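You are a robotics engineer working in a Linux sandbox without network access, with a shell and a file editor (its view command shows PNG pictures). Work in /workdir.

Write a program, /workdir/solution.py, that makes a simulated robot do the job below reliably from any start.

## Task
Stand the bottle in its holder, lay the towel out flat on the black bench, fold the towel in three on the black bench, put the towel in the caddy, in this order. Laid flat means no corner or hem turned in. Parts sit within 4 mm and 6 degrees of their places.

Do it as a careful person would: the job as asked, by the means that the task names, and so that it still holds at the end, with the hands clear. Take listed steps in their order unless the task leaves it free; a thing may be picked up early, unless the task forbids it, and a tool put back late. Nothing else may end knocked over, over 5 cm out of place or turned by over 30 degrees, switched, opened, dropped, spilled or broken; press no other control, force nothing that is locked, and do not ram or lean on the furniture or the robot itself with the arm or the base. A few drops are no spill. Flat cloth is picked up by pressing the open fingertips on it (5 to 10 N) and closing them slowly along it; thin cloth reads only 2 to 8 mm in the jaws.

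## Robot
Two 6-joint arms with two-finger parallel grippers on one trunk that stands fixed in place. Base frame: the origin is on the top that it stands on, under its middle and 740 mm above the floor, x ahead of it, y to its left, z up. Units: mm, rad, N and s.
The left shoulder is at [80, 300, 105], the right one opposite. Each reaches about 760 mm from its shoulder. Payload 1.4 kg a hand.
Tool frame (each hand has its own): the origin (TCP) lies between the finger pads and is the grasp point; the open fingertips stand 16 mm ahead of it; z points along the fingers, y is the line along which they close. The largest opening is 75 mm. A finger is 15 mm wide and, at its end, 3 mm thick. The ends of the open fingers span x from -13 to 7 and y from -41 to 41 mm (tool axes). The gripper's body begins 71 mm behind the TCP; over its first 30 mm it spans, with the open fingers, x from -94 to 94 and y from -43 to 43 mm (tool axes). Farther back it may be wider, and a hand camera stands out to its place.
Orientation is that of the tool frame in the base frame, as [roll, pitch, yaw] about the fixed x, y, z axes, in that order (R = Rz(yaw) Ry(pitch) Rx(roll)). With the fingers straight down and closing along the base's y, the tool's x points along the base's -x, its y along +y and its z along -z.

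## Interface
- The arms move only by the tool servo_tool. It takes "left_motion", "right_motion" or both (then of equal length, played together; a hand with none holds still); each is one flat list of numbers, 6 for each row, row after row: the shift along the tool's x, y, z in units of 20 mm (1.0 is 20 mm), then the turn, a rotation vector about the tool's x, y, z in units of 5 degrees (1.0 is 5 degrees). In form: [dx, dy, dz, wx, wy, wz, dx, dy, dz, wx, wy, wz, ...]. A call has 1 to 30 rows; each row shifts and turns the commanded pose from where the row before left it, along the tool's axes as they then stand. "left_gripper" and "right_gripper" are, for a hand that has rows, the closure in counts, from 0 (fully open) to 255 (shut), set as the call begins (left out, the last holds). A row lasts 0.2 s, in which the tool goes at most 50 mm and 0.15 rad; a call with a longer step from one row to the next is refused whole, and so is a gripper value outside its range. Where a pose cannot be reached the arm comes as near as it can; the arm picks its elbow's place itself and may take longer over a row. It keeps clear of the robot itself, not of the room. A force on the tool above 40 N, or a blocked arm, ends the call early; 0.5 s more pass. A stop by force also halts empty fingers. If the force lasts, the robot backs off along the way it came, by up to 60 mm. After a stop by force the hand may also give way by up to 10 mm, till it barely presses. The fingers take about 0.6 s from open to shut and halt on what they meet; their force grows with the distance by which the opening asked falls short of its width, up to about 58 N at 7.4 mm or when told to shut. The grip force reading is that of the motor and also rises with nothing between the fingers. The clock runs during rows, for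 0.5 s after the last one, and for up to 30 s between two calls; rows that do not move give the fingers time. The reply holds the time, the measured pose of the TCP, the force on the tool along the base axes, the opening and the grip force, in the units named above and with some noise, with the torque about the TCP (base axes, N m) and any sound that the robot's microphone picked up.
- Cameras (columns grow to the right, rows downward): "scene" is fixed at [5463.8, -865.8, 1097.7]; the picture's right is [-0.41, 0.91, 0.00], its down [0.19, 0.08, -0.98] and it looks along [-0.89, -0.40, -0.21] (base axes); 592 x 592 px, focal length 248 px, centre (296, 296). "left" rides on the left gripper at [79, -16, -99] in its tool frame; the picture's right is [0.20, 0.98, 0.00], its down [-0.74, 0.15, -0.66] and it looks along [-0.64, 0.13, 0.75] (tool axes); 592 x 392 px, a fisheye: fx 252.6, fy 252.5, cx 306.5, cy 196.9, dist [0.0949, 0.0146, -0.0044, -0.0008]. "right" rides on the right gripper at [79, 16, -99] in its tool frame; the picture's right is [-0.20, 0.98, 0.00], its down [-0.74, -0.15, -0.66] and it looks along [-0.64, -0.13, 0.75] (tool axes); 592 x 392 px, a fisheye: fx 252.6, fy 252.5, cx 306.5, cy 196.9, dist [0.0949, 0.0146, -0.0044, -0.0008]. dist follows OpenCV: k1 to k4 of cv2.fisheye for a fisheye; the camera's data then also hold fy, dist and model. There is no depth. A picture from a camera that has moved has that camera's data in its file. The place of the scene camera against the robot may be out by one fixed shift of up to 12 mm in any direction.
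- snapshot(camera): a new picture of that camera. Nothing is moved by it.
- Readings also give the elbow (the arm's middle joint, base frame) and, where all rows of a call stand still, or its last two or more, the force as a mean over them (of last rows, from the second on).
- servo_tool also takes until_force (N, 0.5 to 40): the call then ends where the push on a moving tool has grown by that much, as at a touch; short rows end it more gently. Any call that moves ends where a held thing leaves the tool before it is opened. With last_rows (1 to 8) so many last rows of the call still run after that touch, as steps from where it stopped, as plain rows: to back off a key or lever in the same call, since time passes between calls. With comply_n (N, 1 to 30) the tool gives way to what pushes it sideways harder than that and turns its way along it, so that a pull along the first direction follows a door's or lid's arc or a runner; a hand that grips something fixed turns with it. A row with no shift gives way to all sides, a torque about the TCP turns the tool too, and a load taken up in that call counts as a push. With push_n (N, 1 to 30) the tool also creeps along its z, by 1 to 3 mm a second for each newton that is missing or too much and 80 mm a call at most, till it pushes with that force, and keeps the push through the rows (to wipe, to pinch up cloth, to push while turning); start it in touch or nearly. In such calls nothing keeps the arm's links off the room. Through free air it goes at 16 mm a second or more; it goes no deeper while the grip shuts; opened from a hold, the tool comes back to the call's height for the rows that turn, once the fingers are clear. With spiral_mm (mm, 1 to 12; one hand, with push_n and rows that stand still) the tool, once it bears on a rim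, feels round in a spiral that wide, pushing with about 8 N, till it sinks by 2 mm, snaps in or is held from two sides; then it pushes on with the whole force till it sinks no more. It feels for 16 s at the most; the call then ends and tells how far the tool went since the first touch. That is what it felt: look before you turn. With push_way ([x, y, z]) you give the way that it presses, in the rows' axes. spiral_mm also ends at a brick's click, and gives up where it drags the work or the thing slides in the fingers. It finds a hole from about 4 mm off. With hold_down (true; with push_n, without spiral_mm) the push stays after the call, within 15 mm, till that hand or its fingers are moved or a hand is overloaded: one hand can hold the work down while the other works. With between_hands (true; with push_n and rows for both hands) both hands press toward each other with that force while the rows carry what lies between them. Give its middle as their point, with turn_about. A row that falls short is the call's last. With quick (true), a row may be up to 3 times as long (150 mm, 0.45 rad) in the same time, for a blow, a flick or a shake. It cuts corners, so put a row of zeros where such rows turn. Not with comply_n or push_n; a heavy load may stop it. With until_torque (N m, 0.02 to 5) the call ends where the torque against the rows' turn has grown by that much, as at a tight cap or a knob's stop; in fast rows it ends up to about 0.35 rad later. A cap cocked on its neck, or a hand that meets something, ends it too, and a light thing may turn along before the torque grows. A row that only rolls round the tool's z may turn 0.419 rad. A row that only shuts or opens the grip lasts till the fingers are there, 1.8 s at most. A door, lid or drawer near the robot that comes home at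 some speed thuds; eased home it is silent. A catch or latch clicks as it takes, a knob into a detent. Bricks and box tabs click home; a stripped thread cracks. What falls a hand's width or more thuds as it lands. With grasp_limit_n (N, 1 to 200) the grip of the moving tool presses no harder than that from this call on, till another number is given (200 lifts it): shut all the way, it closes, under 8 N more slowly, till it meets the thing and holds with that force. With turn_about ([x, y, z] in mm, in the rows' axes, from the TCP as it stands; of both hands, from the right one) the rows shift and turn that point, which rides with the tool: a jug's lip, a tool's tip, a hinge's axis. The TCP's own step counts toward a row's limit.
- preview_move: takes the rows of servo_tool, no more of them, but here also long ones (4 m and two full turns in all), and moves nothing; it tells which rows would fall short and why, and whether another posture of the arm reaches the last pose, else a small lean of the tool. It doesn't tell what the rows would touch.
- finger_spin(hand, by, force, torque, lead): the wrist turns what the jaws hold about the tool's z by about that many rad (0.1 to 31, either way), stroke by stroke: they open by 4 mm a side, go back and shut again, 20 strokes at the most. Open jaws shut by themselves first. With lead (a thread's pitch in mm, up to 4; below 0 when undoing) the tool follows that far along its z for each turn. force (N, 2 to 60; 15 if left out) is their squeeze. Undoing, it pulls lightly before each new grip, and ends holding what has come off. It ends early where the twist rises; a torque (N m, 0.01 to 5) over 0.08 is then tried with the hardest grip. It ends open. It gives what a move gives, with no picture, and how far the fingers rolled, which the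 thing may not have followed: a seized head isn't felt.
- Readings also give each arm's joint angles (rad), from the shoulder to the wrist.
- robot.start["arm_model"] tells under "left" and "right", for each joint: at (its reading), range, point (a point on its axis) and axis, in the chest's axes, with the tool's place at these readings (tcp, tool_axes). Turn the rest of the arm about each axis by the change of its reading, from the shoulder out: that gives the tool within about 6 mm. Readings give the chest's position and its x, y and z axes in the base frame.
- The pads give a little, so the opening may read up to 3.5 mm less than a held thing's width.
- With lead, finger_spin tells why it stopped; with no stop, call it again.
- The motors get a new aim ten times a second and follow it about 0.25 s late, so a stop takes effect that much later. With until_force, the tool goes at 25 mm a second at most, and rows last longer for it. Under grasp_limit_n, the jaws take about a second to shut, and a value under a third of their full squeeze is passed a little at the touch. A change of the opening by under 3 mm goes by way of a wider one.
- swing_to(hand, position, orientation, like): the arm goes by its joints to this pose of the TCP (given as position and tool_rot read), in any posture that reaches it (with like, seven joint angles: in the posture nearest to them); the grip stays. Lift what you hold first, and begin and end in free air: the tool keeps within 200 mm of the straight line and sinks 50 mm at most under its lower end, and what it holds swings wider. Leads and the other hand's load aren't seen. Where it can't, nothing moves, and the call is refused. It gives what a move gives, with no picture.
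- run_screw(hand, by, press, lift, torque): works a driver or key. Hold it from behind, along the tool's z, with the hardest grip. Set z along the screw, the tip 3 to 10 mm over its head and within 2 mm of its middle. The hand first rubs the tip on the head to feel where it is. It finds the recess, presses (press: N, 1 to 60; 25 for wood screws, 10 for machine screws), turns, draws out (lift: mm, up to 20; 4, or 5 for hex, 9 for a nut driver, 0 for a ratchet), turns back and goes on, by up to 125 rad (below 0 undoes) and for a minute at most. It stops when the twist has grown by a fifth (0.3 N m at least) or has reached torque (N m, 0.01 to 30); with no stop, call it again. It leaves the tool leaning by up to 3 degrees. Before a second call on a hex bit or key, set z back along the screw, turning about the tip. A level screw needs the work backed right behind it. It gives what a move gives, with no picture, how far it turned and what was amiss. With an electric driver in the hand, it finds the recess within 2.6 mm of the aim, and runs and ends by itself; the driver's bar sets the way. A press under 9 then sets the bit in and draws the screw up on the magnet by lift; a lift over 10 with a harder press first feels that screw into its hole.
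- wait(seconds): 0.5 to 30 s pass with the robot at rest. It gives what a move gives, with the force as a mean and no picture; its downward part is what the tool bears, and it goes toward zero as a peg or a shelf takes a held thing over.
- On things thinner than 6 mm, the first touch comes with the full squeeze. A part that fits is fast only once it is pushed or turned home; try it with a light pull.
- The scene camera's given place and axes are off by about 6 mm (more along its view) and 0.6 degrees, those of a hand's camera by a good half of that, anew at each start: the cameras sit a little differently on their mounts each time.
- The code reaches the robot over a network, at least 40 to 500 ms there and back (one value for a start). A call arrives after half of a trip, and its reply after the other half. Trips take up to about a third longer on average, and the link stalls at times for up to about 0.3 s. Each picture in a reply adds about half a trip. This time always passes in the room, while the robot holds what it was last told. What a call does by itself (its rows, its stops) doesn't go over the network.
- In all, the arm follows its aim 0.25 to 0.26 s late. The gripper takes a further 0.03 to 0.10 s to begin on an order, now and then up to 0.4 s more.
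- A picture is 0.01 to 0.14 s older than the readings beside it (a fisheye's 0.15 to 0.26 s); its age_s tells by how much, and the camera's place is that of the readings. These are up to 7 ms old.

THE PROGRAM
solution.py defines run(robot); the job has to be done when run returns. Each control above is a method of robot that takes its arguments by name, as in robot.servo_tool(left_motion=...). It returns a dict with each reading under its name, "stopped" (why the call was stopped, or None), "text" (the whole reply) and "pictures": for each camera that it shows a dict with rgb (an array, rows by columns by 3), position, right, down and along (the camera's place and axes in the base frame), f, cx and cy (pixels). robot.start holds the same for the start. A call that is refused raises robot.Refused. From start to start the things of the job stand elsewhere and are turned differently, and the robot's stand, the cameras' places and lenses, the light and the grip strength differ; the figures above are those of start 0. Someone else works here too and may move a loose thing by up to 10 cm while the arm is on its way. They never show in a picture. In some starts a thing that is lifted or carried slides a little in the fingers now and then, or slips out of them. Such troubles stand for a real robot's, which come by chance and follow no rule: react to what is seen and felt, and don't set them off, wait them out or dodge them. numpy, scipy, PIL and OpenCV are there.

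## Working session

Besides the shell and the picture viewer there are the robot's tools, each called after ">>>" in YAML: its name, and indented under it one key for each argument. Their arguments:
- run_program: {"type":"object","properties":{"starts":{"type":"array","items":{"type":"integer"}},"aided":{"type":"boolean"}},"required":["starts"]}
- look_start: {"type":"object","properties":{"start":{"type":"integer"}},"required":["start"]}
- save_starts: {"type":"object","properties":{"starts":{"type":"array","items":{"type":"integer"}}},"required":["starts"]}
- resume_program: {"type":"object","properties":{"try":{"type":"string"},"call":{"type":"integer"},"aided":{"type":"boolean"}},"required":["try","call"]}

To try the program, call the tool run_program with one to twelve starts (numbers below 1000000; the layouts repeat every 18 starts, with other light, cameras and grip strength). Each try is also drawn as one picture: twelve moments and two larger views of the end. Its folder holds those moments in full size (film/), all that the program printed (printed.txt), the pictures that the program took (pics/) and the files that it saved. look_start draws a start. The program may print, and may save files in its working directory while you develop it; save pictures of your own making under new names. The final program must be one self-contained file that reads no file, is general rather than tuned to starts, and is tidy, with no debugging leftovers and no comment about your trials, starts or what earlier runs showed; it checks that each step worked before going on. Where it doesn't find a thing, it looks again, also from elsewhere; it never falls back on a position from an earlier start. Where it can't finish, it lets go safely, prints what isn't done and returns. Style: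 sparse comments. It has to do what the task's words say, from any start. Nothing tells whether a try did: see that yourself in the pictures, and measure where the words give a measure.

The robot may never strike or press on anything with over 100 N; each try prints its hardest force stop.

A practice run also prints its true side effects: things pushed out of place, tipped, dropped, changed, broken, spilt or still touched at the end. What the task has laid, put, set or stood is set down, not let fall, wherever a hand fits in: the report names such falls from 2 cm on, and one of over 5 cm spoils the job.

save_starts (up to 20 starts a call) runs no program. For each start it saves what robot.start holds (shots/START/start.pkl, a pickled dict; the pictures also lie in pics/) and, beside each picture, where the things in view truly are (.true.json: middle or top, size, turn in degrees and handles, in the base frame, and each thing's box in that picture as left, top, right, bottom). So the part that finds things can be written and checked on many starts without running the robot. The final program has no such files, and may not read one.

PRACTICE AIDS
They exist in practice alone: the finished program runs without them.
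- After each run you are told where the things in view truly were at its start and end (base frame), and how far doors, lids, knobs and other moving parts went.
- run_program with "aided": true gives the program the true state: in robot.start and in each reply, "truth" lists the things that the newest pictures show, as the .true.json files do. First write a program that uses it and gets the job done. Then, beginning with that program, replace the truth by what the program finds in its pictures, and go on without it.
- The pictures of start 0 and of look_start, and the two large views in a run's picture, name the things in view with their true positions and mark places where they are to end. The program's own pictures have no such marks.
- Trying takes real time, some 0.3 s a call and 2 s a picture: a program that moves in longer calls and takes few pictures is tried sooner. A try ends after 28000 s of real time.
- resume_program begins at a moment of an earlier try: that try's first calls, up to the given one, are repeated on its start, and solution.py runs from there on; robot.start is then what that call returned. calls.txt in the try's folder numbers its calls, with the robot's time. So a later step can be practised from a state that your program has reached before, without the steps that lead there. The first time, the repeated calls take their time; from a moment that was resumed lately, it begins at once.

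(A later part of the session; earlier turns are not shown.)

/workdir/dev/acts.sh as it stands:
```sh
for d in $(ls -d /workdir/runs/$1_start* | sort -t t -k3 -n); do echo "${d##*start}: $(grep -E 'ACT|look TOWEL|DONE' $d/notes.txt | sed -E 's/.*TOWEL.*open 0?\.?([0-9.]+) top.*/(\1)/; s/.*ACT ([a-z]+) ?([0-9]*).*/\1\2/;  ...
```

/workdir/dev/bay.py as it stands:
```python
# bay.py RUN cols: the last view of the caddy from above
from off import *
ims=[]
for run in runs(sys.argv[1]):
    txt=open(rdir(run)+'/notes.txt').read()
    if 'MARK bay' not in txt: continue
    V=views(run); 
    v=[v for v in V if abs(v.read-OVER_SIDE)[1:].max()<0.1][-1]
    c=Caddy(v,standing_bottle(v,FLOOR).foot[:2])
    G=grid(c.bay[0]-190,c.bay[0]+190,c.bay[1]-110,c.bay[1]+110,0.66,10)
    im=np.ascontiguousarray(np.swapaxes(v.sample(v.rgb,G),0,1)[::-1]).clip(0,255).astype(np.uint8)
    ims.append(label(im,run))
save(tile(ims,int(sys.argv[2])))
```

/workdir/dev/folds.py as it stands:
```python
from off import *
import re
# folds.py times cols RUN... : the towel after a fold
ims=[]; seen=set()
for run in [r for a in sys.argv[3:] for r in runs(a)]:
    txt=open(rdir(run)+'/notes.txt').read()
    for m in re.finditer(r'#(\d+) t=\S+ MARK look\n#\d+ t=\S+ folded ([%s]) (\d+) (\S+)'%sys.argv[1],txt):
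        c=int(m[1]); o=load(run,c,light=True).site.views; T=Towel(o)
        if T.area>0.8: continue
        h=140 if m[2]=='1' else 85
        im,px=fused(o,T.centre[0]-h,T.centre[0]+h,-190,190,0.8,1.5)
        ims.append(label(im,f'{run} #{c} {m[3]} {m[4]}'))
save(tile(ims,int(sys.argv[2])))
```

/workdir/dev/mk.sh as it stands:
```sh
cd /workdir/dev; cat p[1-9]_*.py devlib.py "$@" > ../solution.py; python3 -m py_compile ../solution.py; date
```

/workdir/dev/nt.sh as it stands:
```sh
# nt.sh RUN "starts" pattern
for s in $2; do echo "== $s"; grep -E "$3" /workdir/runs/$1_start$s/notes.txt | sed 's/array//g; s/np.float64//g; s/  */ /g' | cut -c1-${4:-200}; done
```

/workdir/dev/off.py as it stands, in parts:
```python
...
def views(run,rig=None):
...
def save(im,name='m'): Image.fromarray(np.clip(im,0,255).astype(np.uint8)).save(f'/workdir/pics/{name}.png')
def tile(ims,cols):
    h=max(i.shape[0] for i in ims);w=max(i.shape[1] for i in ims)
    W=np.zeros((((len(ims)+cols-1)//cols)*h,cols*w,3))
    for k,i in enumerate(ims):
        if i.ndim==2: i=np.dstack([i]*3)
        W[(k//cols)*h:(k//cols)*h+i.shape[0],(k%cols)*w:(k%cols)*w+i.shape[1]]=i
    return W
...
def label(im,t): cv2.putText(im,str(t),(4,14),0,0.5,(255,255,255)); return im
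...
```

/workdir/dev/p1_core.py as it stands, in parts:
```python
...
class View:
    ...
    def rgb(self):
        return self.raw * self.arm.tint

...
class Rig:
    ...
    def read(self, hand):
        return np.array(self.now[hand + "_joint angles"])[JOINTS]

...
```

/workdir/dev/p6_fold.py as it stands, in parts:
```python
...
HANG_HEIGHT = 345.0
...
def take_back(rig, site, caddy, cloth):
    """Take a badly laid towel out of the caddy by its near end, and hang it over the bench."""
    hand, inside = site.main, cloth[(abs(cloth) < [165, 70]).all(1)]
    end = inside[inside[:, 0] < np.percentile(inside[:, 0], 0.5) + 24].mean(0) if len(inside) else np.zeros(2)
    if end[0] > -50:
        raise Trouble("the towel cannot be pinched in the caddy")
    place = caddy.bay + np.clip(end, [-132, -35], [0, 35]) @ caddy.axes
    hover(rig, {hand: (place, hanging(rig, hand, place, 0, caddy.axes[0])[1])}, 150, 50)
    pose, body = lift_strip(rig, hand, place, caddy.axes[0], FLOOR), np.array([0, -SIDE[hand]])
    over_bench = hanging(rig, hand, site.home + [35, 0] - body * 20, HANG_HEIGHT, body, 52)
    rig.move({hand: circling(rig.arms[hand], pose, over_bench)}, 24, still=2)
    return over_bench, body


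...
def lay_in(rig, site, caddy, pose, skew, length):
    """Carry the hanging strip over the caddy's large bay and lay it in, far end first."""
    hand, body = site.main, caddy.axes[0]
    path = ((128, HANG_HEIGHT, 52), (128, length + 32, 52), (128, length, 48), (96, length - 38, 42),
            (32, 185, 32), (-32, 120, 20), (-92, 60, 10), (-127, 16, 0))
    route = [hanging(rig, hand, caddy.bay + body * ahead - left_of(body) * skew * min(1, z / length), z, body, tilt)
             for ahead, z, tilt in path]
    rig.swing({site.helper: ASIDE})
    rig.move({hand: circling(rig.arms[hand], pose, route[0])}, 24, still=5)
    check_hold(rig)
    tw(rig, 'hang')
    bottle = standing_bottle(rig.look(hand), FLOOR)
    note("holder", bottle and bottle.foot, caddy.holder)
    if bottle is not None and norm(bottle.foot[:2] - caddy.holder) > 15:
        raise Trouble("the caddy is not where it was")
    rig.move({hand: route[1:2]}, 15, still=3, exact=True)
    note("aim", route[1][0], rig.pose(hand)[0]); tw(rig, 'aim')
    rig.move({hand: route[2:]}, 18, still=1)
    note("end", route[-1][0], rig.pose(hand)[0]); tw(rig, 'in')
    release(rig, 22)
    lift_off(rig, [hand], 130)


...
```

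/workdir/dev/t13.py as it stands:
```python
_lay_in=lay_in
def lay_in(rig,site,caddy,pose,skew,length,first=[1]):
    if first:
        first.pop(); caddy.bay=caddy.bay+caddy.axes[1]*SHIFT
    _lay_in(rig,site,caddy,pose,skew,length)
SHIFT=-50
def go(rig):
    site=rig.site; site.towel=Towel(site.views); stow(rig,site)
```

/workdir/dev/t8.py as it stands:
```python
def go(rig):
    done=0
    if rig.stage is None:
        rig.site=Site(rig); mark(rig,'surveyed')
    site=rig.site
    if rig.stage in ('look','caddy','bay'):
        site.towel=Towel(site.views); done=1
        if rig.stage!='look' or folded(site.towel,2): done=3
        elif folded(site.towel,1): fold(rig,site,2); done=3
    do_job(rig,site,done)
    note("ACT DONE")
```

>>> resume_program:
  try: "054_start12"
  call: 188
  aided: true

```text
start 12: the program ran to its end; ended at 412 s after 21 calls; force stops 0; side effects: none; picture: runs/068_start12/film.png
truly, at the start (base frame, mm): towel middle [307.0, 32.0, 16.0], its own corners [[383.0, -1.0, 1.0], [369.0, 74.0, 1.0], [154.0, 51.0, 2.0], [284.0, -107.0, 1.0]], 35% lying open; black bench top [125.0, 300.0, 0.0], turned 90.0 degrees; caddy top [265.0, 600.0, 4.0], turned 90.0 degrees; caddy middle [265.0, 630.0, 21.0], turned 90.0 degrees
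truly, at the end (base frame, mm): lens cleaner bottle middle [305.0, 709.0, 57.0], turned 139.0 degrees; towel middle [261.0, 562.0, 16.0], its own corners [[393.0, 524.0, 17.0], [144.0, 531.0, 43.0], [121.0, 578.0, 16.0], [404.0, 582.0, 24.0]], 27% lying open; black bench top [125.0, 300.0, 0.0], turned 90.0 degrees; caddy top [265.0, 599.0, 4.0], turned 90.0 degrees; caddy middle [265.0, 630.0, 21.0], turned 90.0 degrees
```

```bash
cd /workdir/dev; R=$(ls -t ../runs | head -1); cat ../runs/$R/notes.txt | sed 's/array//g; s/np.float64//g' | cut -c1-200; cat > q.py <<'E'
from off import *
V=views(sys.argv[1]); print([(v.i,v.hand,round(v.width)) for v in V])
save(tile([label(np.ascontiguousarray(v.rgb.clip(0,255).astype(np.uint8)),v.i) for v in V][int(sys.argv[2]):int(sys.argv[3])],3))
E
python3 q.py $R 3 12
```

```text
from 054_start12 188 caddy
#190 t=356.1 caddy [254.7 608.1] 1.2 0.095
#190 t=356.1 look TOWEL [[274, -146, 25], [277, 127, 17], [338, 142, 13], [324, -154, 14]] open 0.32 top 25.0
#190 t=356.1 MARK caddy
#190 t=356.1 folded 2 92 1.8
#190 t=356.1 ACT stow
#192 t=360.3 end -12.098010772103658 ((-47.303048062166674), (50.30875631947489))
#195 t=370.7 pinched [6.5]
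#196 t=375.3 lifted TOWEL [[261, -11, 84], [274, 42, 349], [326, 28, 334], [337, -10, 79]] open 0.06 top 351.0
#198 t=381.1 tail -56.0 38.0 68.0 [306.5  27.8 340.5]
#201 t=393.9 hang TOWEL [[428, 505, 91], [371, 530, 356], [384, 579, 339], [427, 585, 84]] open 0.06 top 357.0
#202 t=393.9 holder [292.5 718.9   3.9] [293.3 720. ]
#203 t=395.8 aim [383.6 569.9 304.5] [383.2 574.9 299.4]
#203 t=395.8 aim TOWEL [[430, 508, 47], [371, 538, 313], [381, 587, 293], [424, 587, 36]] open 0.06 top 313.0
#204 t=401.6 end [128.8 555.9  16. ] [133.6 558.9  16.5]
#204 t=401.6 in TOWEL [[393, 524, 18], [149, 533, 42], [134, 575, 19], [404, 582, 25]] open 0.26 top 48.0
#209 t=412.1 caddy [254.1 608.3] 1.2 0.094
#209 t=412.1 look TOWEL [[393, 524, 17], [144, 531, 43], [121, 578, 16], [404, 582, 24]] open 0.27 top 47.0
#209 t=412.1 MARK bay
#209 t=412.1 bay [-144.3  -76.2] [137.4  11.8]
#209 t=412.1 MARK end
#209 t=412.1 real time in calls 216
[(2, 'left', 0), (4, 'left', 50), (10, 'right', 0), (14, 'left', 5), (21, 'left', 0)]
```

View /workdir/pics/m.png

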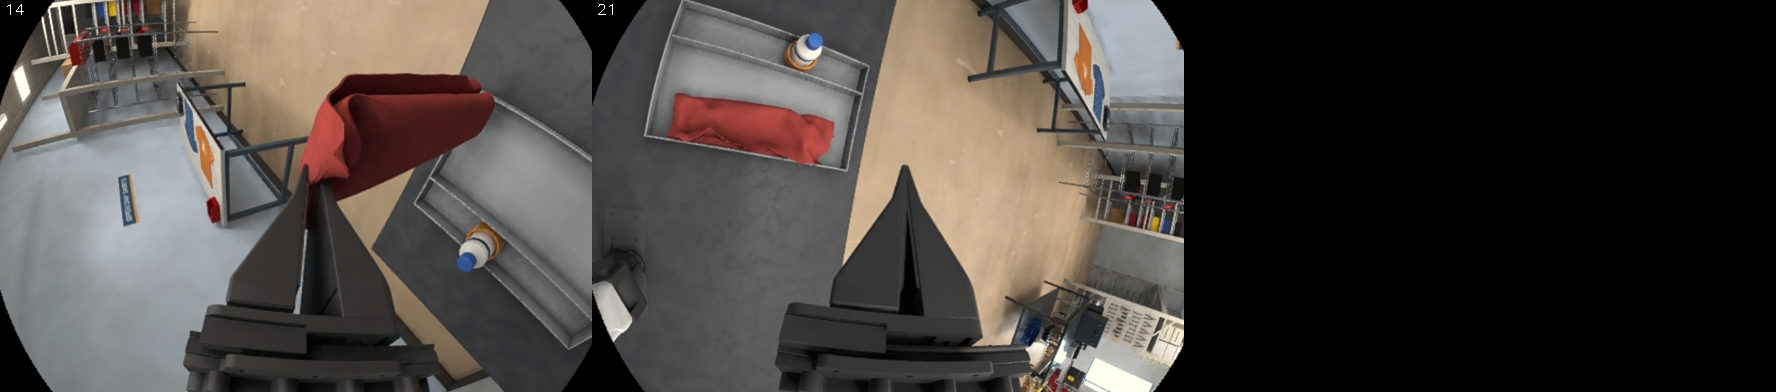

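```bash
cd /workdir/dev; grep -h " bay \[" ../runs/05[0-4]_*/notes.txt | cut -d' ' -f3- | tr '\n' ';'; sed -i 's/SHIFT=-50/SHIFT=-72/' t13.py; sh mk.sh t13.py
```

```text
bay [-151.   -41.1] [143.   77.8];bay [-152.9  -51.8] [138.7  54.3];bay [-147.6  -49.1] [145.9  59.8];bay [-145.2  -51.8] [136.2  53.3];bay [-147.3  -48.5] [141.8  58. ];bay [-147.8  -59.8] [144.2  66. ];bay [-150.9  -41.9] [137.2  62.5];bay [-145.9  -51.3] [142.6  71.4];bay [-149.2  -57.2] [146.   37.3];bay [-152.7  -59.2] [137.6  50.2];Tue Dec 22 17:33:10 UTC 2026
```

>>> resume_program:
  try: "054_start12"
  call: 188
  aided: true

```text
start 12: the program ran to its end; ended at 482 s after 47 calls; force stops 0; side effects: none; picture: runs/069_start12/film.png
truly, at the start (base frame, mm): towel middle [307.0, 32.0, 16.0], its own corners [[383.0, -1.0, 1.0], [369.0, 74.0, 1.0], [154.0, 51.0, 2.0], [284.0, -107.0, 1.0]], 35% lying open; black bench top [125.0, 300.0, 0.0], turned 90.0 degrees; caddy top [265.0, 600.0, 4.0], turned 90.0 degrees; caddy middle [265.0, 630.0, 21.0], turned 90.0 degrees
truly, at the end (base frame, mm): lens cleaner bottle middle [305.0, 709.0, 57.0], turned 139.0 degrees; towel middle [277.0, 532.0, 26.0], its own corners [[430.0, 525.0, 55.0], [151.0, 489.0, 29.0], [132.0, 548.0, 23.0], [420.0, 555.0, 8.0]], 27% lying open; black bench top [125.0, 300.0, 0.0], turned 90.0 degrees; caddy top [265.0, 599.0, 4.0], turned 90.0 degrees; caddy middle [265.0, 630.0, 21.0], turned 90.0 degrees
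stowing: the towel is not in the fingers
stowing: the towel is not in the fingers
stowing: the towel is not in the fingers
TROUBLE the towel does not lie folded in the caddy
```

```bash
cd /workdir/dev; R=$(ls -t ../runs | head -1); cat ../runs/$R/notes.txt | sed 's/array//g; s/np.float64//g' | cut -c1-200 | tail -n +12; python3 q.py $R 4 13
```

```text
#201 t=391.7 holder [292.3 719.4   3.9] [293.3 720. ]
#202 t=393.8 aim [384.5 529.  297.5] [385.4 533.8 292.3]
#202 t=393.8 aim TOWEL [[433, 490, 36], [378, 493, 308], [384, 546, 290], [426, 558, 33]] open 0.06 top 308.0
#203 t=399.6 end [129.3 532.8  16. ] [147.8 533.9  37.4]
#203 t=399.6 in TOWEL [[429, 526, 56], [152, 497, 58], [151, 550, 42], [419, 556, 8]] open 0.27 top 59.0
#208 t=410.1 caddy [254.1 607.7] 0.8 0.079
#208 t=410.1 look TOWEL [[430, 525, 55], [150, 488, 29], [132, 544, 25], [419, 555, 8]] open 0.27 top 59.0
#208 t=410.1 MARK bay
#208 t=410.1 bay [-136.1 -111.8] [168.9 -20.1]
#208 t=410.1 ACT back
#212 t=422.7 pinched [0.0]
#217 t=433.9 caddy [256.6 606.7] 0.5 0.08
#217 t=433.9 look TOWEL [[429, 525, 55], [150, 489, 29], [132, 545, 23], [419, 555, 8]] open 0.27 top 59.0
#217 t=433.9 MARK bay
#217 t=433.9 bay [-136.7 -111.2] [170.3 -20.4]
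#217 t=433.9 ACT back
#221 t=446.9 pinched [0.0]
#226 t=458.0 caddy [256.4 607. ] 0.5 0.079
#226 t=458.0 look TOWEL [[430, 525, 55], [150, 489, 29], [131, 548, 23], [419, 555, 8]] open 0.27 top 59.0
#226 t=458.0 MARK bay
#226 t=458.0 bay [-137.4 -110.3] [171.  -20.2]
#226 t=458.0 ACT back
#230 t=470.6 pinched [0.1]
#235 t=481.8 caddy [255.4 606.3] 0.8 0.08
#235 t=481.8 look TOWEL [[430, 525, 55], [151, 489, 29], [132, 548, 23], [420, 555, 8]] open 0.27 top 59.0
#235 t=481.8 MARK bay
#235 t=481.8 bay [-136.5 -109.8] [170.7 -20.5]
#235 t=481.8 Traceback (most recent call last):
  File "solution.py", line 2088, in run
    try: go(rig)
         ~~^^^^^
  File "solution.py", line 2101, in go
    site=rig.site; site.towel=Towel(site.views); stow(rig,site)
                                                 ~~~~^^^^^^^^^^
  File "solution.py", line 1993, in stow
    raise Trouble("the towel does not lie folded in the caddy")
<run_path>.Trouble: the towel does not lie folded in the caddy

#235 t=481.8 MARK end
#235 t=481.8 real time in calls 347
[(2, 'left', 0), (4, 'left', 50), (10, 'right', 0), (13, 'left', 6), (20, 'left', 0), (29, 'left', 0), (38, 'left', 0), (47, 'left', 0)]
```

View /workdir/pics/m.png

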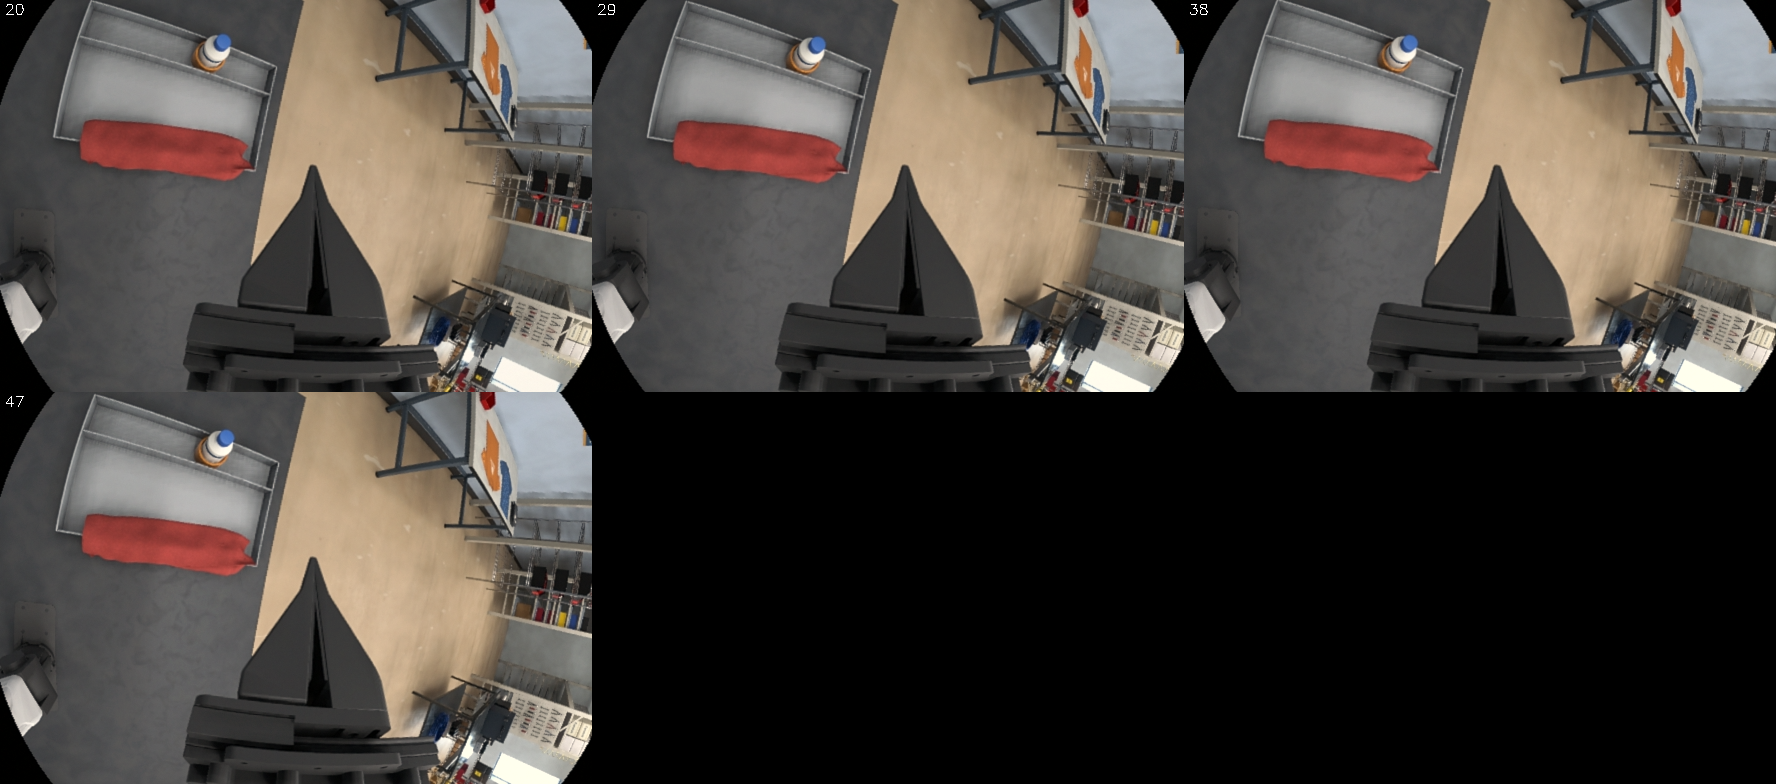

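```bash
cd /workdir/dev; python3 - <<'E'
s=open('p6_fold.py').read()
s=s.replace("np.clip(end, [-132, -35], [0, 35])","np.clip(end * [1, 1.25], [-132, -56], [0, 56])")
open('p6_fold.py','w').write(s)
E
sh mk.sh t8.py
```

```text
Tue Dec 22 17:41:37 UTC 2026
```

>>> resume_program:
  try: "069_start12"
  call: 208
  aided: true

```text
start 12: the program ran to its end; ended at 479 s after 23 calls; force stops 0; side effects: none; picture: runs/070_start12/film.png
truly, at the start (base frame, mm): towel middle [307.0, 32.0, 16.0], its own corners [[383.0, -1.0, 1.0], [369.0, 74.0, 1.0], [154.0, 51.0, 2.0], [284.0, -107.0, 1.0]], 35% lying open; black bench top [125.0, 300.0, 0.0], turned 90.0 degrees; caddy top [265.0, 600.0, 4.0], turned 90.0 degrees; caddy middle [265.0, 630.0, 21.0], turned 90.0 degrees
truly, at the end (base frame, mm): lens cleaner bottle middle [305.0, 709.0, 57.0], turned 139.0 degrees; towel middle [256.0, 581.0, 11.0], its own corners [[407.0, 562.0, 20.0], [130.0, 549.0, 30.0], [117.0, 608.0, 27.0], [389.0, 624.0, 20.0]], 34% lying open; black bench top [125.0, 300.0, 0.0], turned 90.0 degrees; caddy top [265.0, 599.0, 4.0], turned 90.0 degrees
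all done
```

```bash
cd /workdir/dev; R=$(ls -t ../runs | head -1); cat ../runs/$R/notes.txt | sed 's/array//g; s/np.float64//g' | cut -c1-200 | head -50; python3 q.py $R 0 6
```

```text
from 069_start12 208 bay
#210 t=412.9 caddy [254.6 607.5] 1.0 0.079
#210 t=412.9 look TOWEL [[430, 525, 55], [150, 488, 29], [132, 544, 25], [419, 555, 8]] open 0.27 top 59.0
#210 t=412.9 MARK bay
#210 t=412.9 bay [-136.9 -111.4] [170.6 -20.6]
#210 t=412.9 ACT back
#214 t=425.5 pinched [4.5]
#217 t=437.4 lifted TOWEL [[281, -52, 94], [291, 44, 345], [339, 31, 354], [352, -11, 87]] open 0.09 top 357.0
#219 t=443.2 tail -64.0 26.0 76.0 [337.7  21.7 345.9]
#222 t=456.8 hang TOWEL [[447, 570, 87], [363, 576, 338], [376, 622, 349], [404, 642, 84]] open 0.08 top 353.0
#223 t=456.8 holder [292.  717.6   4.2] [292.7 720.2]
#224 t=458.7 aim [382.3 628.7 301.9] [380.7 632.8 302.3]
#224 t=458.7 aim TOWEL [[447, 561, 51], [359, 580, 304], [373, 626, 313], [404, 632, 44]] open 0.08 top 316.0
#225 t=464.7 end [127.6 606.4  16. ] [129.3 608.1  17.8]
#225 t=464.7 in TOWEL [[406, 562, 20], [136, 558, 46], [140, 605, 36], [389, 624, 20]] open 0.32 top 46.0
#230 t=475.2 caddy [254.5 608.2] 1.0 0.097
#230 t=475.2 look TOWEL [[407, 562, 20], [130, 549, 30], [117, 608, 27], [389, 624, 20]] open 0.34 top 34.0
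#230 t=475.2 MARK bay
#230 t=475.2 bay [-154.1  -69.3] [137.8  35.6]
#231 t=478.7 ACT DONE
#231 t=478.7 MARK end
#231 t=478.7 real time in calls 238
[(2, 'left', 0), (11, 'right', 0), (15, 'left', 4), (22, 'left', 0)]
```

View /workdir/pics/m.png

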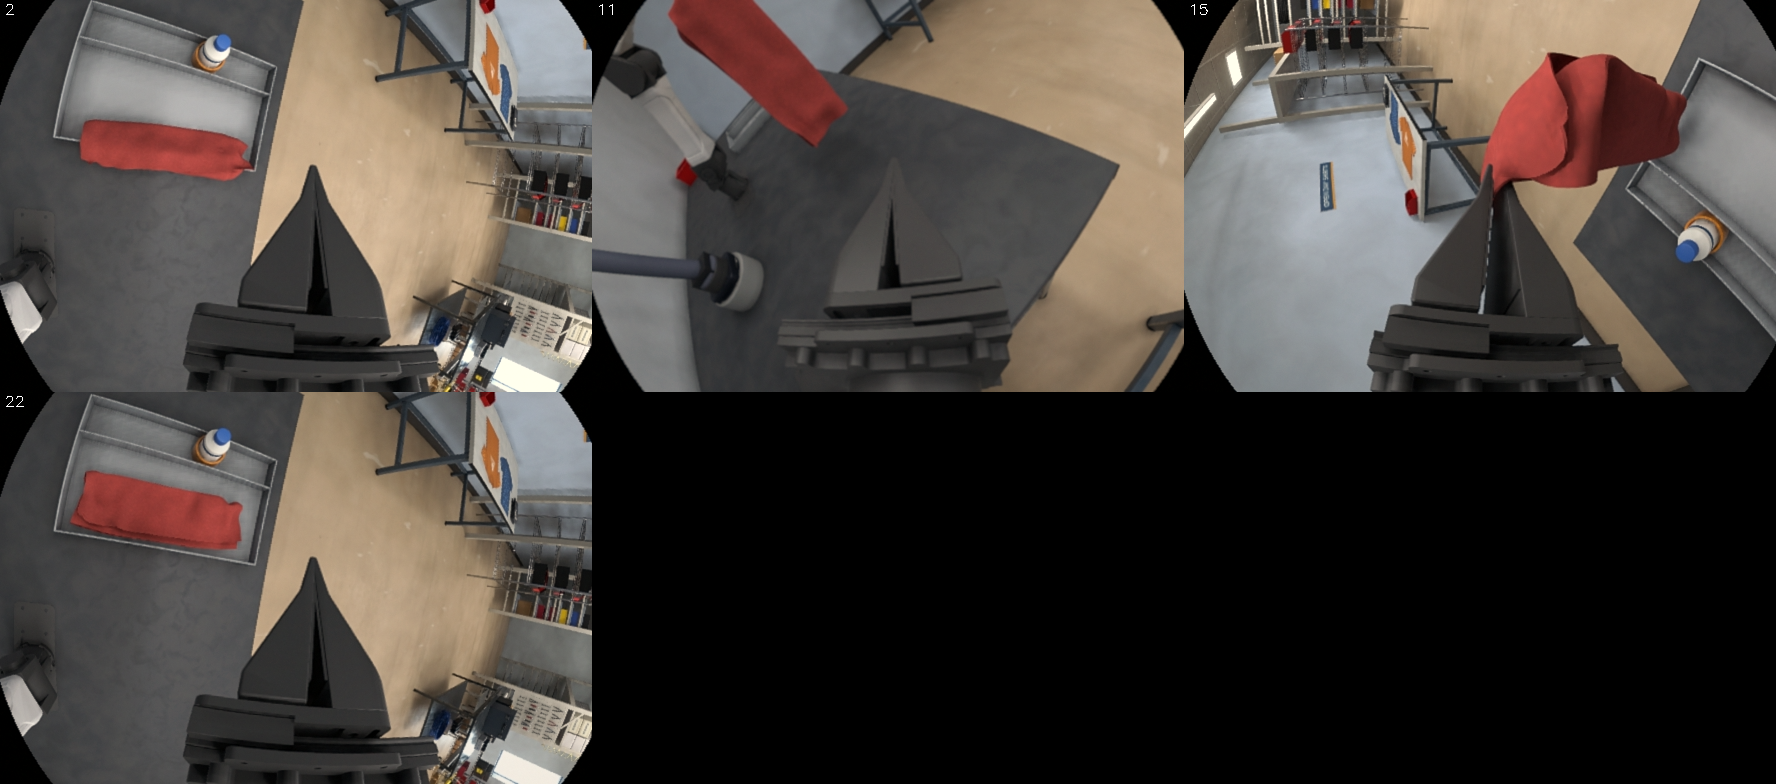

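```bash
cd /workdir/dev; python3 - <<'E'
s=open('p6_fold.py').read()
s=s.replace('''    path = ((128, HANG_HEIGHT, 52), (128, length + 32, 52), (128, length, 48), (96, length - 38, 42),
            (32, 185, 32), (-32, 120, 20), (-92, 60, 10), (-127, 16, 0))''','''    path = ((131, HANG_HEIGHT, 52), (131, length + 32, 52), (131, length, 48), (99, length - 38, 42),
            (35, 185, 32), (-29, 120, 20), (-89, 60, 10), (-124, 16, 0))''')
open('p6_fold.py','w').write(s)
E
sh mk.sh t8.py
```

```text
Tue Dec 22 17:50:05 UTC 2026
```

>>> run_program:
  starts: [6,7,8,10,11,13,14,15,18,20,21,22]
  aided: true

```text
start 6: the program ran to its end; ended at 444 s after 218 calls; force stops 0; side effects: none; picture: runs/071_start6/film.png
truly, at the start (base frame, mm): towel middle [366.0, -135.0, 15.0], its own corners [[430.0, -158.0, 12.0], [433.0, -81.0, 1.0], [221.0, -106.0, 1.0], [310.0, -275.0, 2.0]], 33% lying open; black bench top [175.0, 150.0, 0.0], turned 90.0 degrees; caddy top [315.0, 450.0, 4.0], turned 90.0 degrees; caddy middle [315.0, 480.0, 21.0], turned 90.0 degrees
truly, at the end (base frame, mm): lens cleaner bottle middle [355.0, 558.0, 57.0], turned -20.0 degrees; towel middle [318.0, 467.0, 11.0], its own corners [[463.0, 433.0, 39.0], [187.0, 425.0, 31.0], [178.0, 498.0, 13.0], [466.0, 466.0, 5.0]], 34% lying open; black bench top [175.0, 150.0, 0.0], turned 90.0 degrees; caddy top [315.0, 449.0, 4.0], turned 90.0 degrees; caddy middle [315.0, 480.0, 21.0], turned 90.0 degrees
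all done

start 7: the program ran to its end; ended at 1182 s after 542 calls; force stops 0; side effects: none; picture: runs/071_start7/film.png
truly, at the start (base frame, mm): towel middle [239.0, -34.0, 13.0], its own corners [[261.0, -75.0, 6.0], [328.0, -27.0, 1.0], [154.0, 84.0, 3.0], [114.0, -118.0, 1.0]], 34% lying open; black bench top [75.0, 250.0, 0.0], turned 90.0 degrees; caddy top [215.0, 550.0, 4.0], turned 90.0 degrees; caddy middle [215.0, 580.0, 21.0], turned 90.0 degrees
truly, at the end (base frame, mm): lens cleaner bottle middle [254.0, 658.0, 57.0], turned 163.0 degrees; towel middle [211.0, 557.0, 11.0], its own corners [[356.0, 529.0, 5.0], [350.0, 586.0, 18.0], [69.0, 567.0, 13.0], [74.0, 529.0, 31.0]], 32% lying open; black bench top [75.0, 250.0, 0.0], turned 90.0 degrees; caddy top [215.0, 549.0, 4.0], turned 90.0 degrees; caddy middle [215.0, 580.0, 21.0], turned 90.0 degrees
stowing: the towel has come unfolded
could not put the towel in the caddy: the towel does not lie folded in the caddy
laying the towel out: an edge of the towel is out of reach
all done

start 8: the program ran to its end; ended at 517 s after 247 calls; force stops 0; side effects: none; picture: runs/071_start8/film.png
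truly, at the start (base frame, mm): towel middle [210.0, 61.0, 14.0], its own corners [[244.0, 12.0, 9.0], [291.0, 69.0, 1.0], [102.0, 110.0, 1.0], [118.0, -50.0, 1.0]], 35% lying open; black bench top [125.0, 300.0, 0.0], turned 90.0 degrees; caddy top [265.0, 600.0, 4.0], turned 90.0 degrees; caddy middle [265.0, 630.0, 21.0], turned 90.0 degrees
truly, at the end (base frame, mm): lens cleaner bottle middle [305.0, 707.0, 57.0], turned 122.0 degrees; towel middle [254.0, 621.0, 12.0], its own corners [[400.0, 652.0, 16.0], [117.0, 641.0, 14.0], [107.0, 568.0, 18.0], [393.0, 586.0, 17.0]], 32% lying open; black bench top [125.0, 300.0, 0.0], turned 90.0 degrees; caddy top [265.0, 599.0, 4.0], turned 90.0 degrees; caddy middle [265.0, 630.0, 21.0], turned 90.0 degrees
all done

start 10: the program ran to its end; ended at 637 s after 275 calls; force stops 0; side effects: none; picture: runs/071_start10/film.png
truly, at the start (base frame, mm): towel middle [262.0, 47.0, 19.0], its own corners [[283.0, 6.0, 5.0], [338.0, 62.0, 1.0], [159.0, 78.0, 1.0], [157.0, -60.0, 1.0]], 33% lying open; black bench top [125.0, 300.0, 0.0], turned 90.0 degrees; caddy top [265.0, 600.0, 4.0], turned 90.0 degrees; caddy middle [265.0, 630.0, 21.0], turned 90.0 degrees
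truly, at the end (base frame, mm): lens cleaner bottle middle [305.0, 708.0, 57.0], turned -128.0 degrees; towel middle [262.0, 612.0, 9.0], its own corners [[119.0, 640.0, 11.0], [127.0, 562.0, 30.0], [410.0, 567.0, 15.0], [409.0, 649.0, 7.0]], 34% lying open; black bench top [125.0, 300.0, 0.0], turned 90.0 degrees; caddy top [265.0, 599.0, 4.0], turned 90.0 degrees; caddy middle [265.0, 630.0, 21.0], turned 90.0 degrees
all done

start 11: the program ran to its end; ended at 594 s after 329 calls; force stops 0; side effects: none; picture: runs/071_start11/film.png
truly, at the start (base frame, mm): towel middle [300.0, 84.0, 14.0], its own corners [[340.0, 62.0, 1.0], [380.0, 117.0, 1.0], [195.0, 112.0, 1.0], [205.0, -46.0, 1.0]], 36% lying open; black bench top [125.0, 300.0, 0.0], turned 90.0 degrees; caddy top [265.0, 600.0, 4.0], turned 90.0 degrees; caddy middle [265.0, 630.0, 21.0], turned 90.0 degrees
truly, at the end (base frame, mm): lens cleaner bottle middle [304.0, 708.0, 57.0], turned -74.0 degrees; towel middle [267.0, 608.0, 12.0], its own corners [[130.0, 634.0, 7.0], [124.0, 568.0, 16.0], [408.0, 547.0, 17.0], [409.0, 637.0, 24.0]], 38% lying open; black bench top [125.0, 300.0, 0.0], turned 90.0 degrees; caddy top [265.0, 600.0, 4.0], turned 90.0 degrees
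laying the towel out: an edge of the towel is out of reach
all done

start 13: the program ran to its end; ended at 367 s after 168 calls; force stops 0; side effects: none; picture: runs/071_start13/film.png
truly, at the start (base frame, mm): towel middle [373.0, 45.0, 13.0], its own corners [[397.0, -24.0, 1.0], [461.0, 27.0, 1.0], [272.0, 104.0, 1.0], [260.0, -50.0, 1.0]], 38% lying open; black bench top [175.0, 300.0, 0.0], turned 90.0 degrees; caddy top [315.0, 600.0, 4.0], turned 90.0 degrees; caddy middle [315.0, 630.0, 21.0], turned 90.0 degrees
truly, at the end (base frame, mm): lens cleaner bottle middle [354.0, 708.0, 57.0], turned -114.0 degrees; towel middle [314.0, 607.0, 10.0], its own corners [[462.0, 635.0, 16.0], [175.0, 639.0, 17.0], [173.0, 579.0, 27.0], [451.0, 575.0, 18.0]], 36% lying open; black bench top [175.0, 300.0, 0.0], turned 90.0 degrees; caddy top [315.0, 599.0, 4.0], turned 90.0 degrees; caddy middle [315.0, 630.0, 21.0], turned 90.0 degrees
all done

start 14: the program ran to its end; ended at 471 s after 207 calls; force stops 0; side effects: none; picture: runs/071_start14/film.png
truly, at the start (base frame, mm): towel middle [289.0, 92.0, 12.0], its own corners [[315.0, 66.0, 1.0], [377.0, 107.0, 1.0], [184.0, 121.0, 1.0], [214.0, -36.0, 1.0]], 41% lying open; black bench top [125.0, 300.0, 0.0], turned 90.0 degrees; caddy top [265.0, 600.0, 4.0], turned 90.0 degrees; caddy middle [265.0, 630.0, 21.0], turned 90.0 degrees
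truly, at the end (base frame, mm): lens cleaner bottle middle [305.0, 709.0, 57.0], turned 104.0 degrees; towel middle [256.0, 603.0, 10.0], its own corners [[122.0, 636.0, 8.0], [111.0, 577.0, 33.0], [397.0, 560.0, 21.0], [394.0, 631.0, 22.0]], 33% lying open; black bench top [125.0, 300.0, 0.0], turned 90.0 degrees; caddy top [265.0, 600.0, 4.0], turned 90.0 degrees; caddy middle [265.0, 630.0, 21.0], turned 90.0 degrees
laying the towel out: an edge of the towel is out of reach
laying the towel out: an edge of the towel is out of reach
all done

start 15: the program ran to its end; ended at 416 s after 180 calls; force stops 0; side effects: none; picture: runs/071_start15/film.png
truly, at the start (base frame, mm): lens cleaner bottle middle [230.0, -159.0, 53.0], turned -171.0 degrees; towel middle [292.0, -13.0, 14.0], its own corners [[322.0, -58.0, 8.0], [373.0, -3.0, 1.0], [187.0, 24.0, 1.0], [182.0, -121.0, 1.0]], 37% lying open; black bench top [125.0, 300.0, 0.0], turned 90.0 degrees; caddy top [265.0, 600.0, 4.0], turned 90.0 degrees; caddy middle [265.0, 630.0, 21.0], turned 90.0 degrees
truly, at the end (base frame, mm): lens cleaner bottle middle [304.0, 707.0, 57.0], turned -39.0 degrees; towel middle [260.0, 612.0, 10.0], its own corners [[399.0, 636.0, 15.0], [118.0, 646.0, 9.0], [125.0, 572.0, 20.0], [409.0, 587.0, 31.0]], 34% lying open; black bench top [125.0, 300.0, 0.0], turned 90.0 degrees; caddy top [265.0, 600.0, 4.0], turned 90.0 degrees; caddy middle [265.0, 630.0, 21.0], turned 90.0 degrees
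all done

start 18: the program ran to its end; ended at 454 s after 259 calls; force stops 0; side effects: none; picture: runs/071_start18/film.png
truly, at the start (base frame, mm): towel middle [386.0, -12.0, 12.0], its own corners [[404.0, -58.0, 2.0], [459.0, -6.0, 1.0], [274.0, 15.0, 1.0], [295.0, -132.0, 1.0]], 36% lying open; black bench top [175.0, 300.0, 0.0], turned 90.0 degrees; caddy top [315.0, 600.0, 4.0], turned 90.0 degrees; caddy middle [315.0, 630.0, 21.0], turned 90.0 degrees
truly, at the end (base frame, mm): lens cleaner bottle middle [354.0, 709.0, 57.0], turned -64.0 degrees; towel middle [311.0, 589.0, 11.0], its own corners [[172.0, 638.0, 11.0], [176.0, 571.0, 35.0], [448.0, 540.0, 5.0], [453.0, 599.0, 12.0]], 32% lying open; black bench top [175.0, 300.0, 0.0], turned 90.0 degrees; caddy top [315.0, 600.0, 4.0], turned 90.0 degrees; caddy middle [315.0, 630.0, 21.0], turned 90.0 degrees
laying the towel out: an edge of the towel is out of reach
laying the towel out: an edge of the towel is out of reach
all done

start 20: the program ran to its end; ended at 379 s after 174 calls; force stops 0; side effects: none; picture: runs/071_start20/film.png
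truly, at the start (base frame, mm): lens cleaner bottle middle [423.0, 70.0, 53.0], turned 75.0 degrees; towel middle [119.0, -116.0, 14.0], its own corners [[84.0, -51.0, 1.0], [49.0, -119.0, 1.0], [236.0, -140.0, 1.0], [206.0, -3.0, 1.0]], 35% lying open; black bench top [275.0, -300.0, 0.0], turned -90.0 degrees; caddy top [135.0, -600.0, 4.0], turned -90.0 degrees; caddy middle [135.0, -630.0, 21.0], turned -90.0 degrees
truly, at the end (base frame, mm): lens cleaner bottle middle [94.0, -708.0, 57.0], turned -57.0 degrees; towel middle [133.0, -611.0, 9.0], its own corners [[284.0, -577.0, 26.0], [1.0, -588.0, 40.0], [-11.0, -639.0, 20.0], [279.0, -650.0, 8.0]], 34% lying open; black bench top [275.0, -300.0, 0.0], turned -90.0 degrees; caddy top [135.0, -600.0, 4.0], turned -90.0 degrees
all done

start 21: the program ran to its end; ended at 447 s after 191 calls; force stops 0; side effects: none; picture: runs/071_start21/film.png
truly, at the start (base frame, mm): towel middle [292.0, -21.0, 15.0], its own corners [[326.0, -70.0, 3.0], [370.0, -13.0, 1.0], [182.0, 22.0, 1.0], [166.0, -104.0, 1.0]], 35% lying open; black bench top [75.0, 250.0, 0.0], turned 90.0 degrees; caddy middle [215.0, 580.0, 21.0], turned 90.0 degrees
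truly, at the end (base frame, mm): lens cleaner bottle middle [255.0, 659.0, 57.0], turned 57.0 degrees; towel middle [209.0, 551.0, 8.0], its own corners [[355.0, 590.0, 6.0], [75.0, 591.0, 12.0], [70.0, 527.0, 27.0], [350.0, 530.0, 22.0]], 36% lying open; black bench top [75.0, 250.0, 0.0], turned 90.0 degrees; caddy top [215.0, 549.0, 4.0], turned 90.0 degrees; caddy middle [215.0, 580.0, 21.0], turned 90.0 degrees
all done

start 22: the program ran to its end; ended at 520 s after 263 calls; force stops 0; side effects: none; picture: runs/071_start22/film.png
truly, at the start (base frame, mm): lens cleaner bottle middle [220.0, -204.0, 53.0], turned -42.0 degrees; towel middle [311.0, 50.0, 12.0], its own corners [[397.0, -31.0, 1.0], [381.0, 57.0, 1.0], [199.0, 90.0, 1.0], [199.0, -56.0, 1.0]], 40% lying open; black bench top [175.0, 250.0, 0.0], turned 90.0 degrees; caddy top [315.0, 550.0, 4.0], turned 90.0 degrees; caddy middle [315.0, 580.0, 21.0], turned 90.0 degrees
truly, at the end (base frame, mm): lens cleaner bottle middle [356.0, 659.0, 57.0], turned 81.0 degrees; towel middle [313.0, 563.0, 9.0], its own corners [[445.0, 485.0, 9.0], [179.0, 538.0, 29.0], [171.0, 591.0, 7.0], [456.0, 576.0, 20.0]], 37% lying open; black bench top [175.0, 250.0, 0.0], turned 90.0 degrees; caddy top [315.0, 550.0, 4.0], turned 90.0 degrees; caddy middle [315.0, 580.0, 21.0], turned 90.0 degrees
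could not fold the towel in three: the towel is not neatly folded
all done
```

```bash
cd /workdir/dev; sh acts.sh 071; python3 folds.py 1 4 071; cp ../pics/m.png ../pics/m1.png; python3 folds.py 2 4 071; cp ../pics/m.png ../pics/m2.png; python3 bay.py 071 3
```

```text
6: (33) open (96) flatten15 (97) flatten13 (98) flatten10 (99) flatten9 (98) flatten8 (98) flat fold1 (63) fold2 (33) (33) stow (34) DONE 
7: (34) open (97) flatten12 (97) flatten9 (97) wipe11 (97) slide (98) flat fold1 (65) fold2 (32) (32) stow (22) (22) (22) open (3) open (64) again117 (71) again111 (68) again112 (75) wipe75 (76) slide (76) wipe70 (8) slide (8) wipe72 (8) again75 (76) again102 (76) again90 (94) wipe35 (94) slide (96) flatten18 (96) flatten12 (96) wipe12 (97) flatten9 (97) flatten8 (96) slide (96) slide (96) flat fold1 (65) fold2 (34) (34) stow (32) DONE 
8: (35) open (94) again51 (1.0) flatten12 (1.0) wipe11 (99) flatten12 (1.0) flatten9 (1.0) flatten8 (1.0) flatten8 (1.0) flat fold1 (66) fold2 (34) (34) stow (32) DONE 
10: (33) open (66) wipe40 (66) wipe36 (67) again127 (64) slide (67) wipe84 (88) wipe53 (88) wipe49 (88) again49 (95) wipe25 (96) flatten10 (96) flatten10 (96) flatten10 (96) flat fold1 (68) fold2 (34) (34) stow (34) DONE 
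11: (36) open (73) slide (76) wipe25 (78) again68 (65) wipe56 (67) wipe55 (67) wipe56 (69) slide (73) wipe54 (74) wipe48 (73) again46 (97) flatten10 (97) flatten10 (98) flatten8 (98) flat fold1 (68) fold2 (34) (34) stow (38) DONE 
13: (38) open (86) again63 (98) flatten9 (98) flat fold1 (65) fold2 (36) (36) stow (36) DONE 
14: (41) open (75) wipe21 (79) again84 (77) wipe81 (77) wipe81 (77) again82 (96) flatten11 (96) flatten9 (95) flat fold1 (64) fold2 (33) (33) stow (33) DONE 
15: (37) open (92) again57 (99) flatten14 (1.0) flatten9 (1.0) flat fold1 (63) fold2 (37) (37) stow (34) DONE 
18: (36) open (74) slide (74) again84 (73) wipe67 (76) slide (84) wipe29 (84) wipe28 (84) again28 (96) flatten9 (96) flat fold1 (64) fold2 (33) (33) stow (32) DONE 
20: (35) open (95) slide (95) flatten12 (95) flatten9 (96) flat fold1 (64) fold2 (36) (36) stow (34) DONE 
21: (35) open (92) again64 (99) flatten12 (99) flatten10 (99) flatten9 (1.0) flat fold1 (64) fold2 (36) (36) stow (36) DONE 
22: (4) open (91) again54 (97) flatten9 (97) flatten8 (97) flat fold1 (61) (61) open (97) flatten11 (97) wipe11 (98) flatten8 (98) flat fold1 (65) fold2 (34) (34) stow (37) DONE 
```

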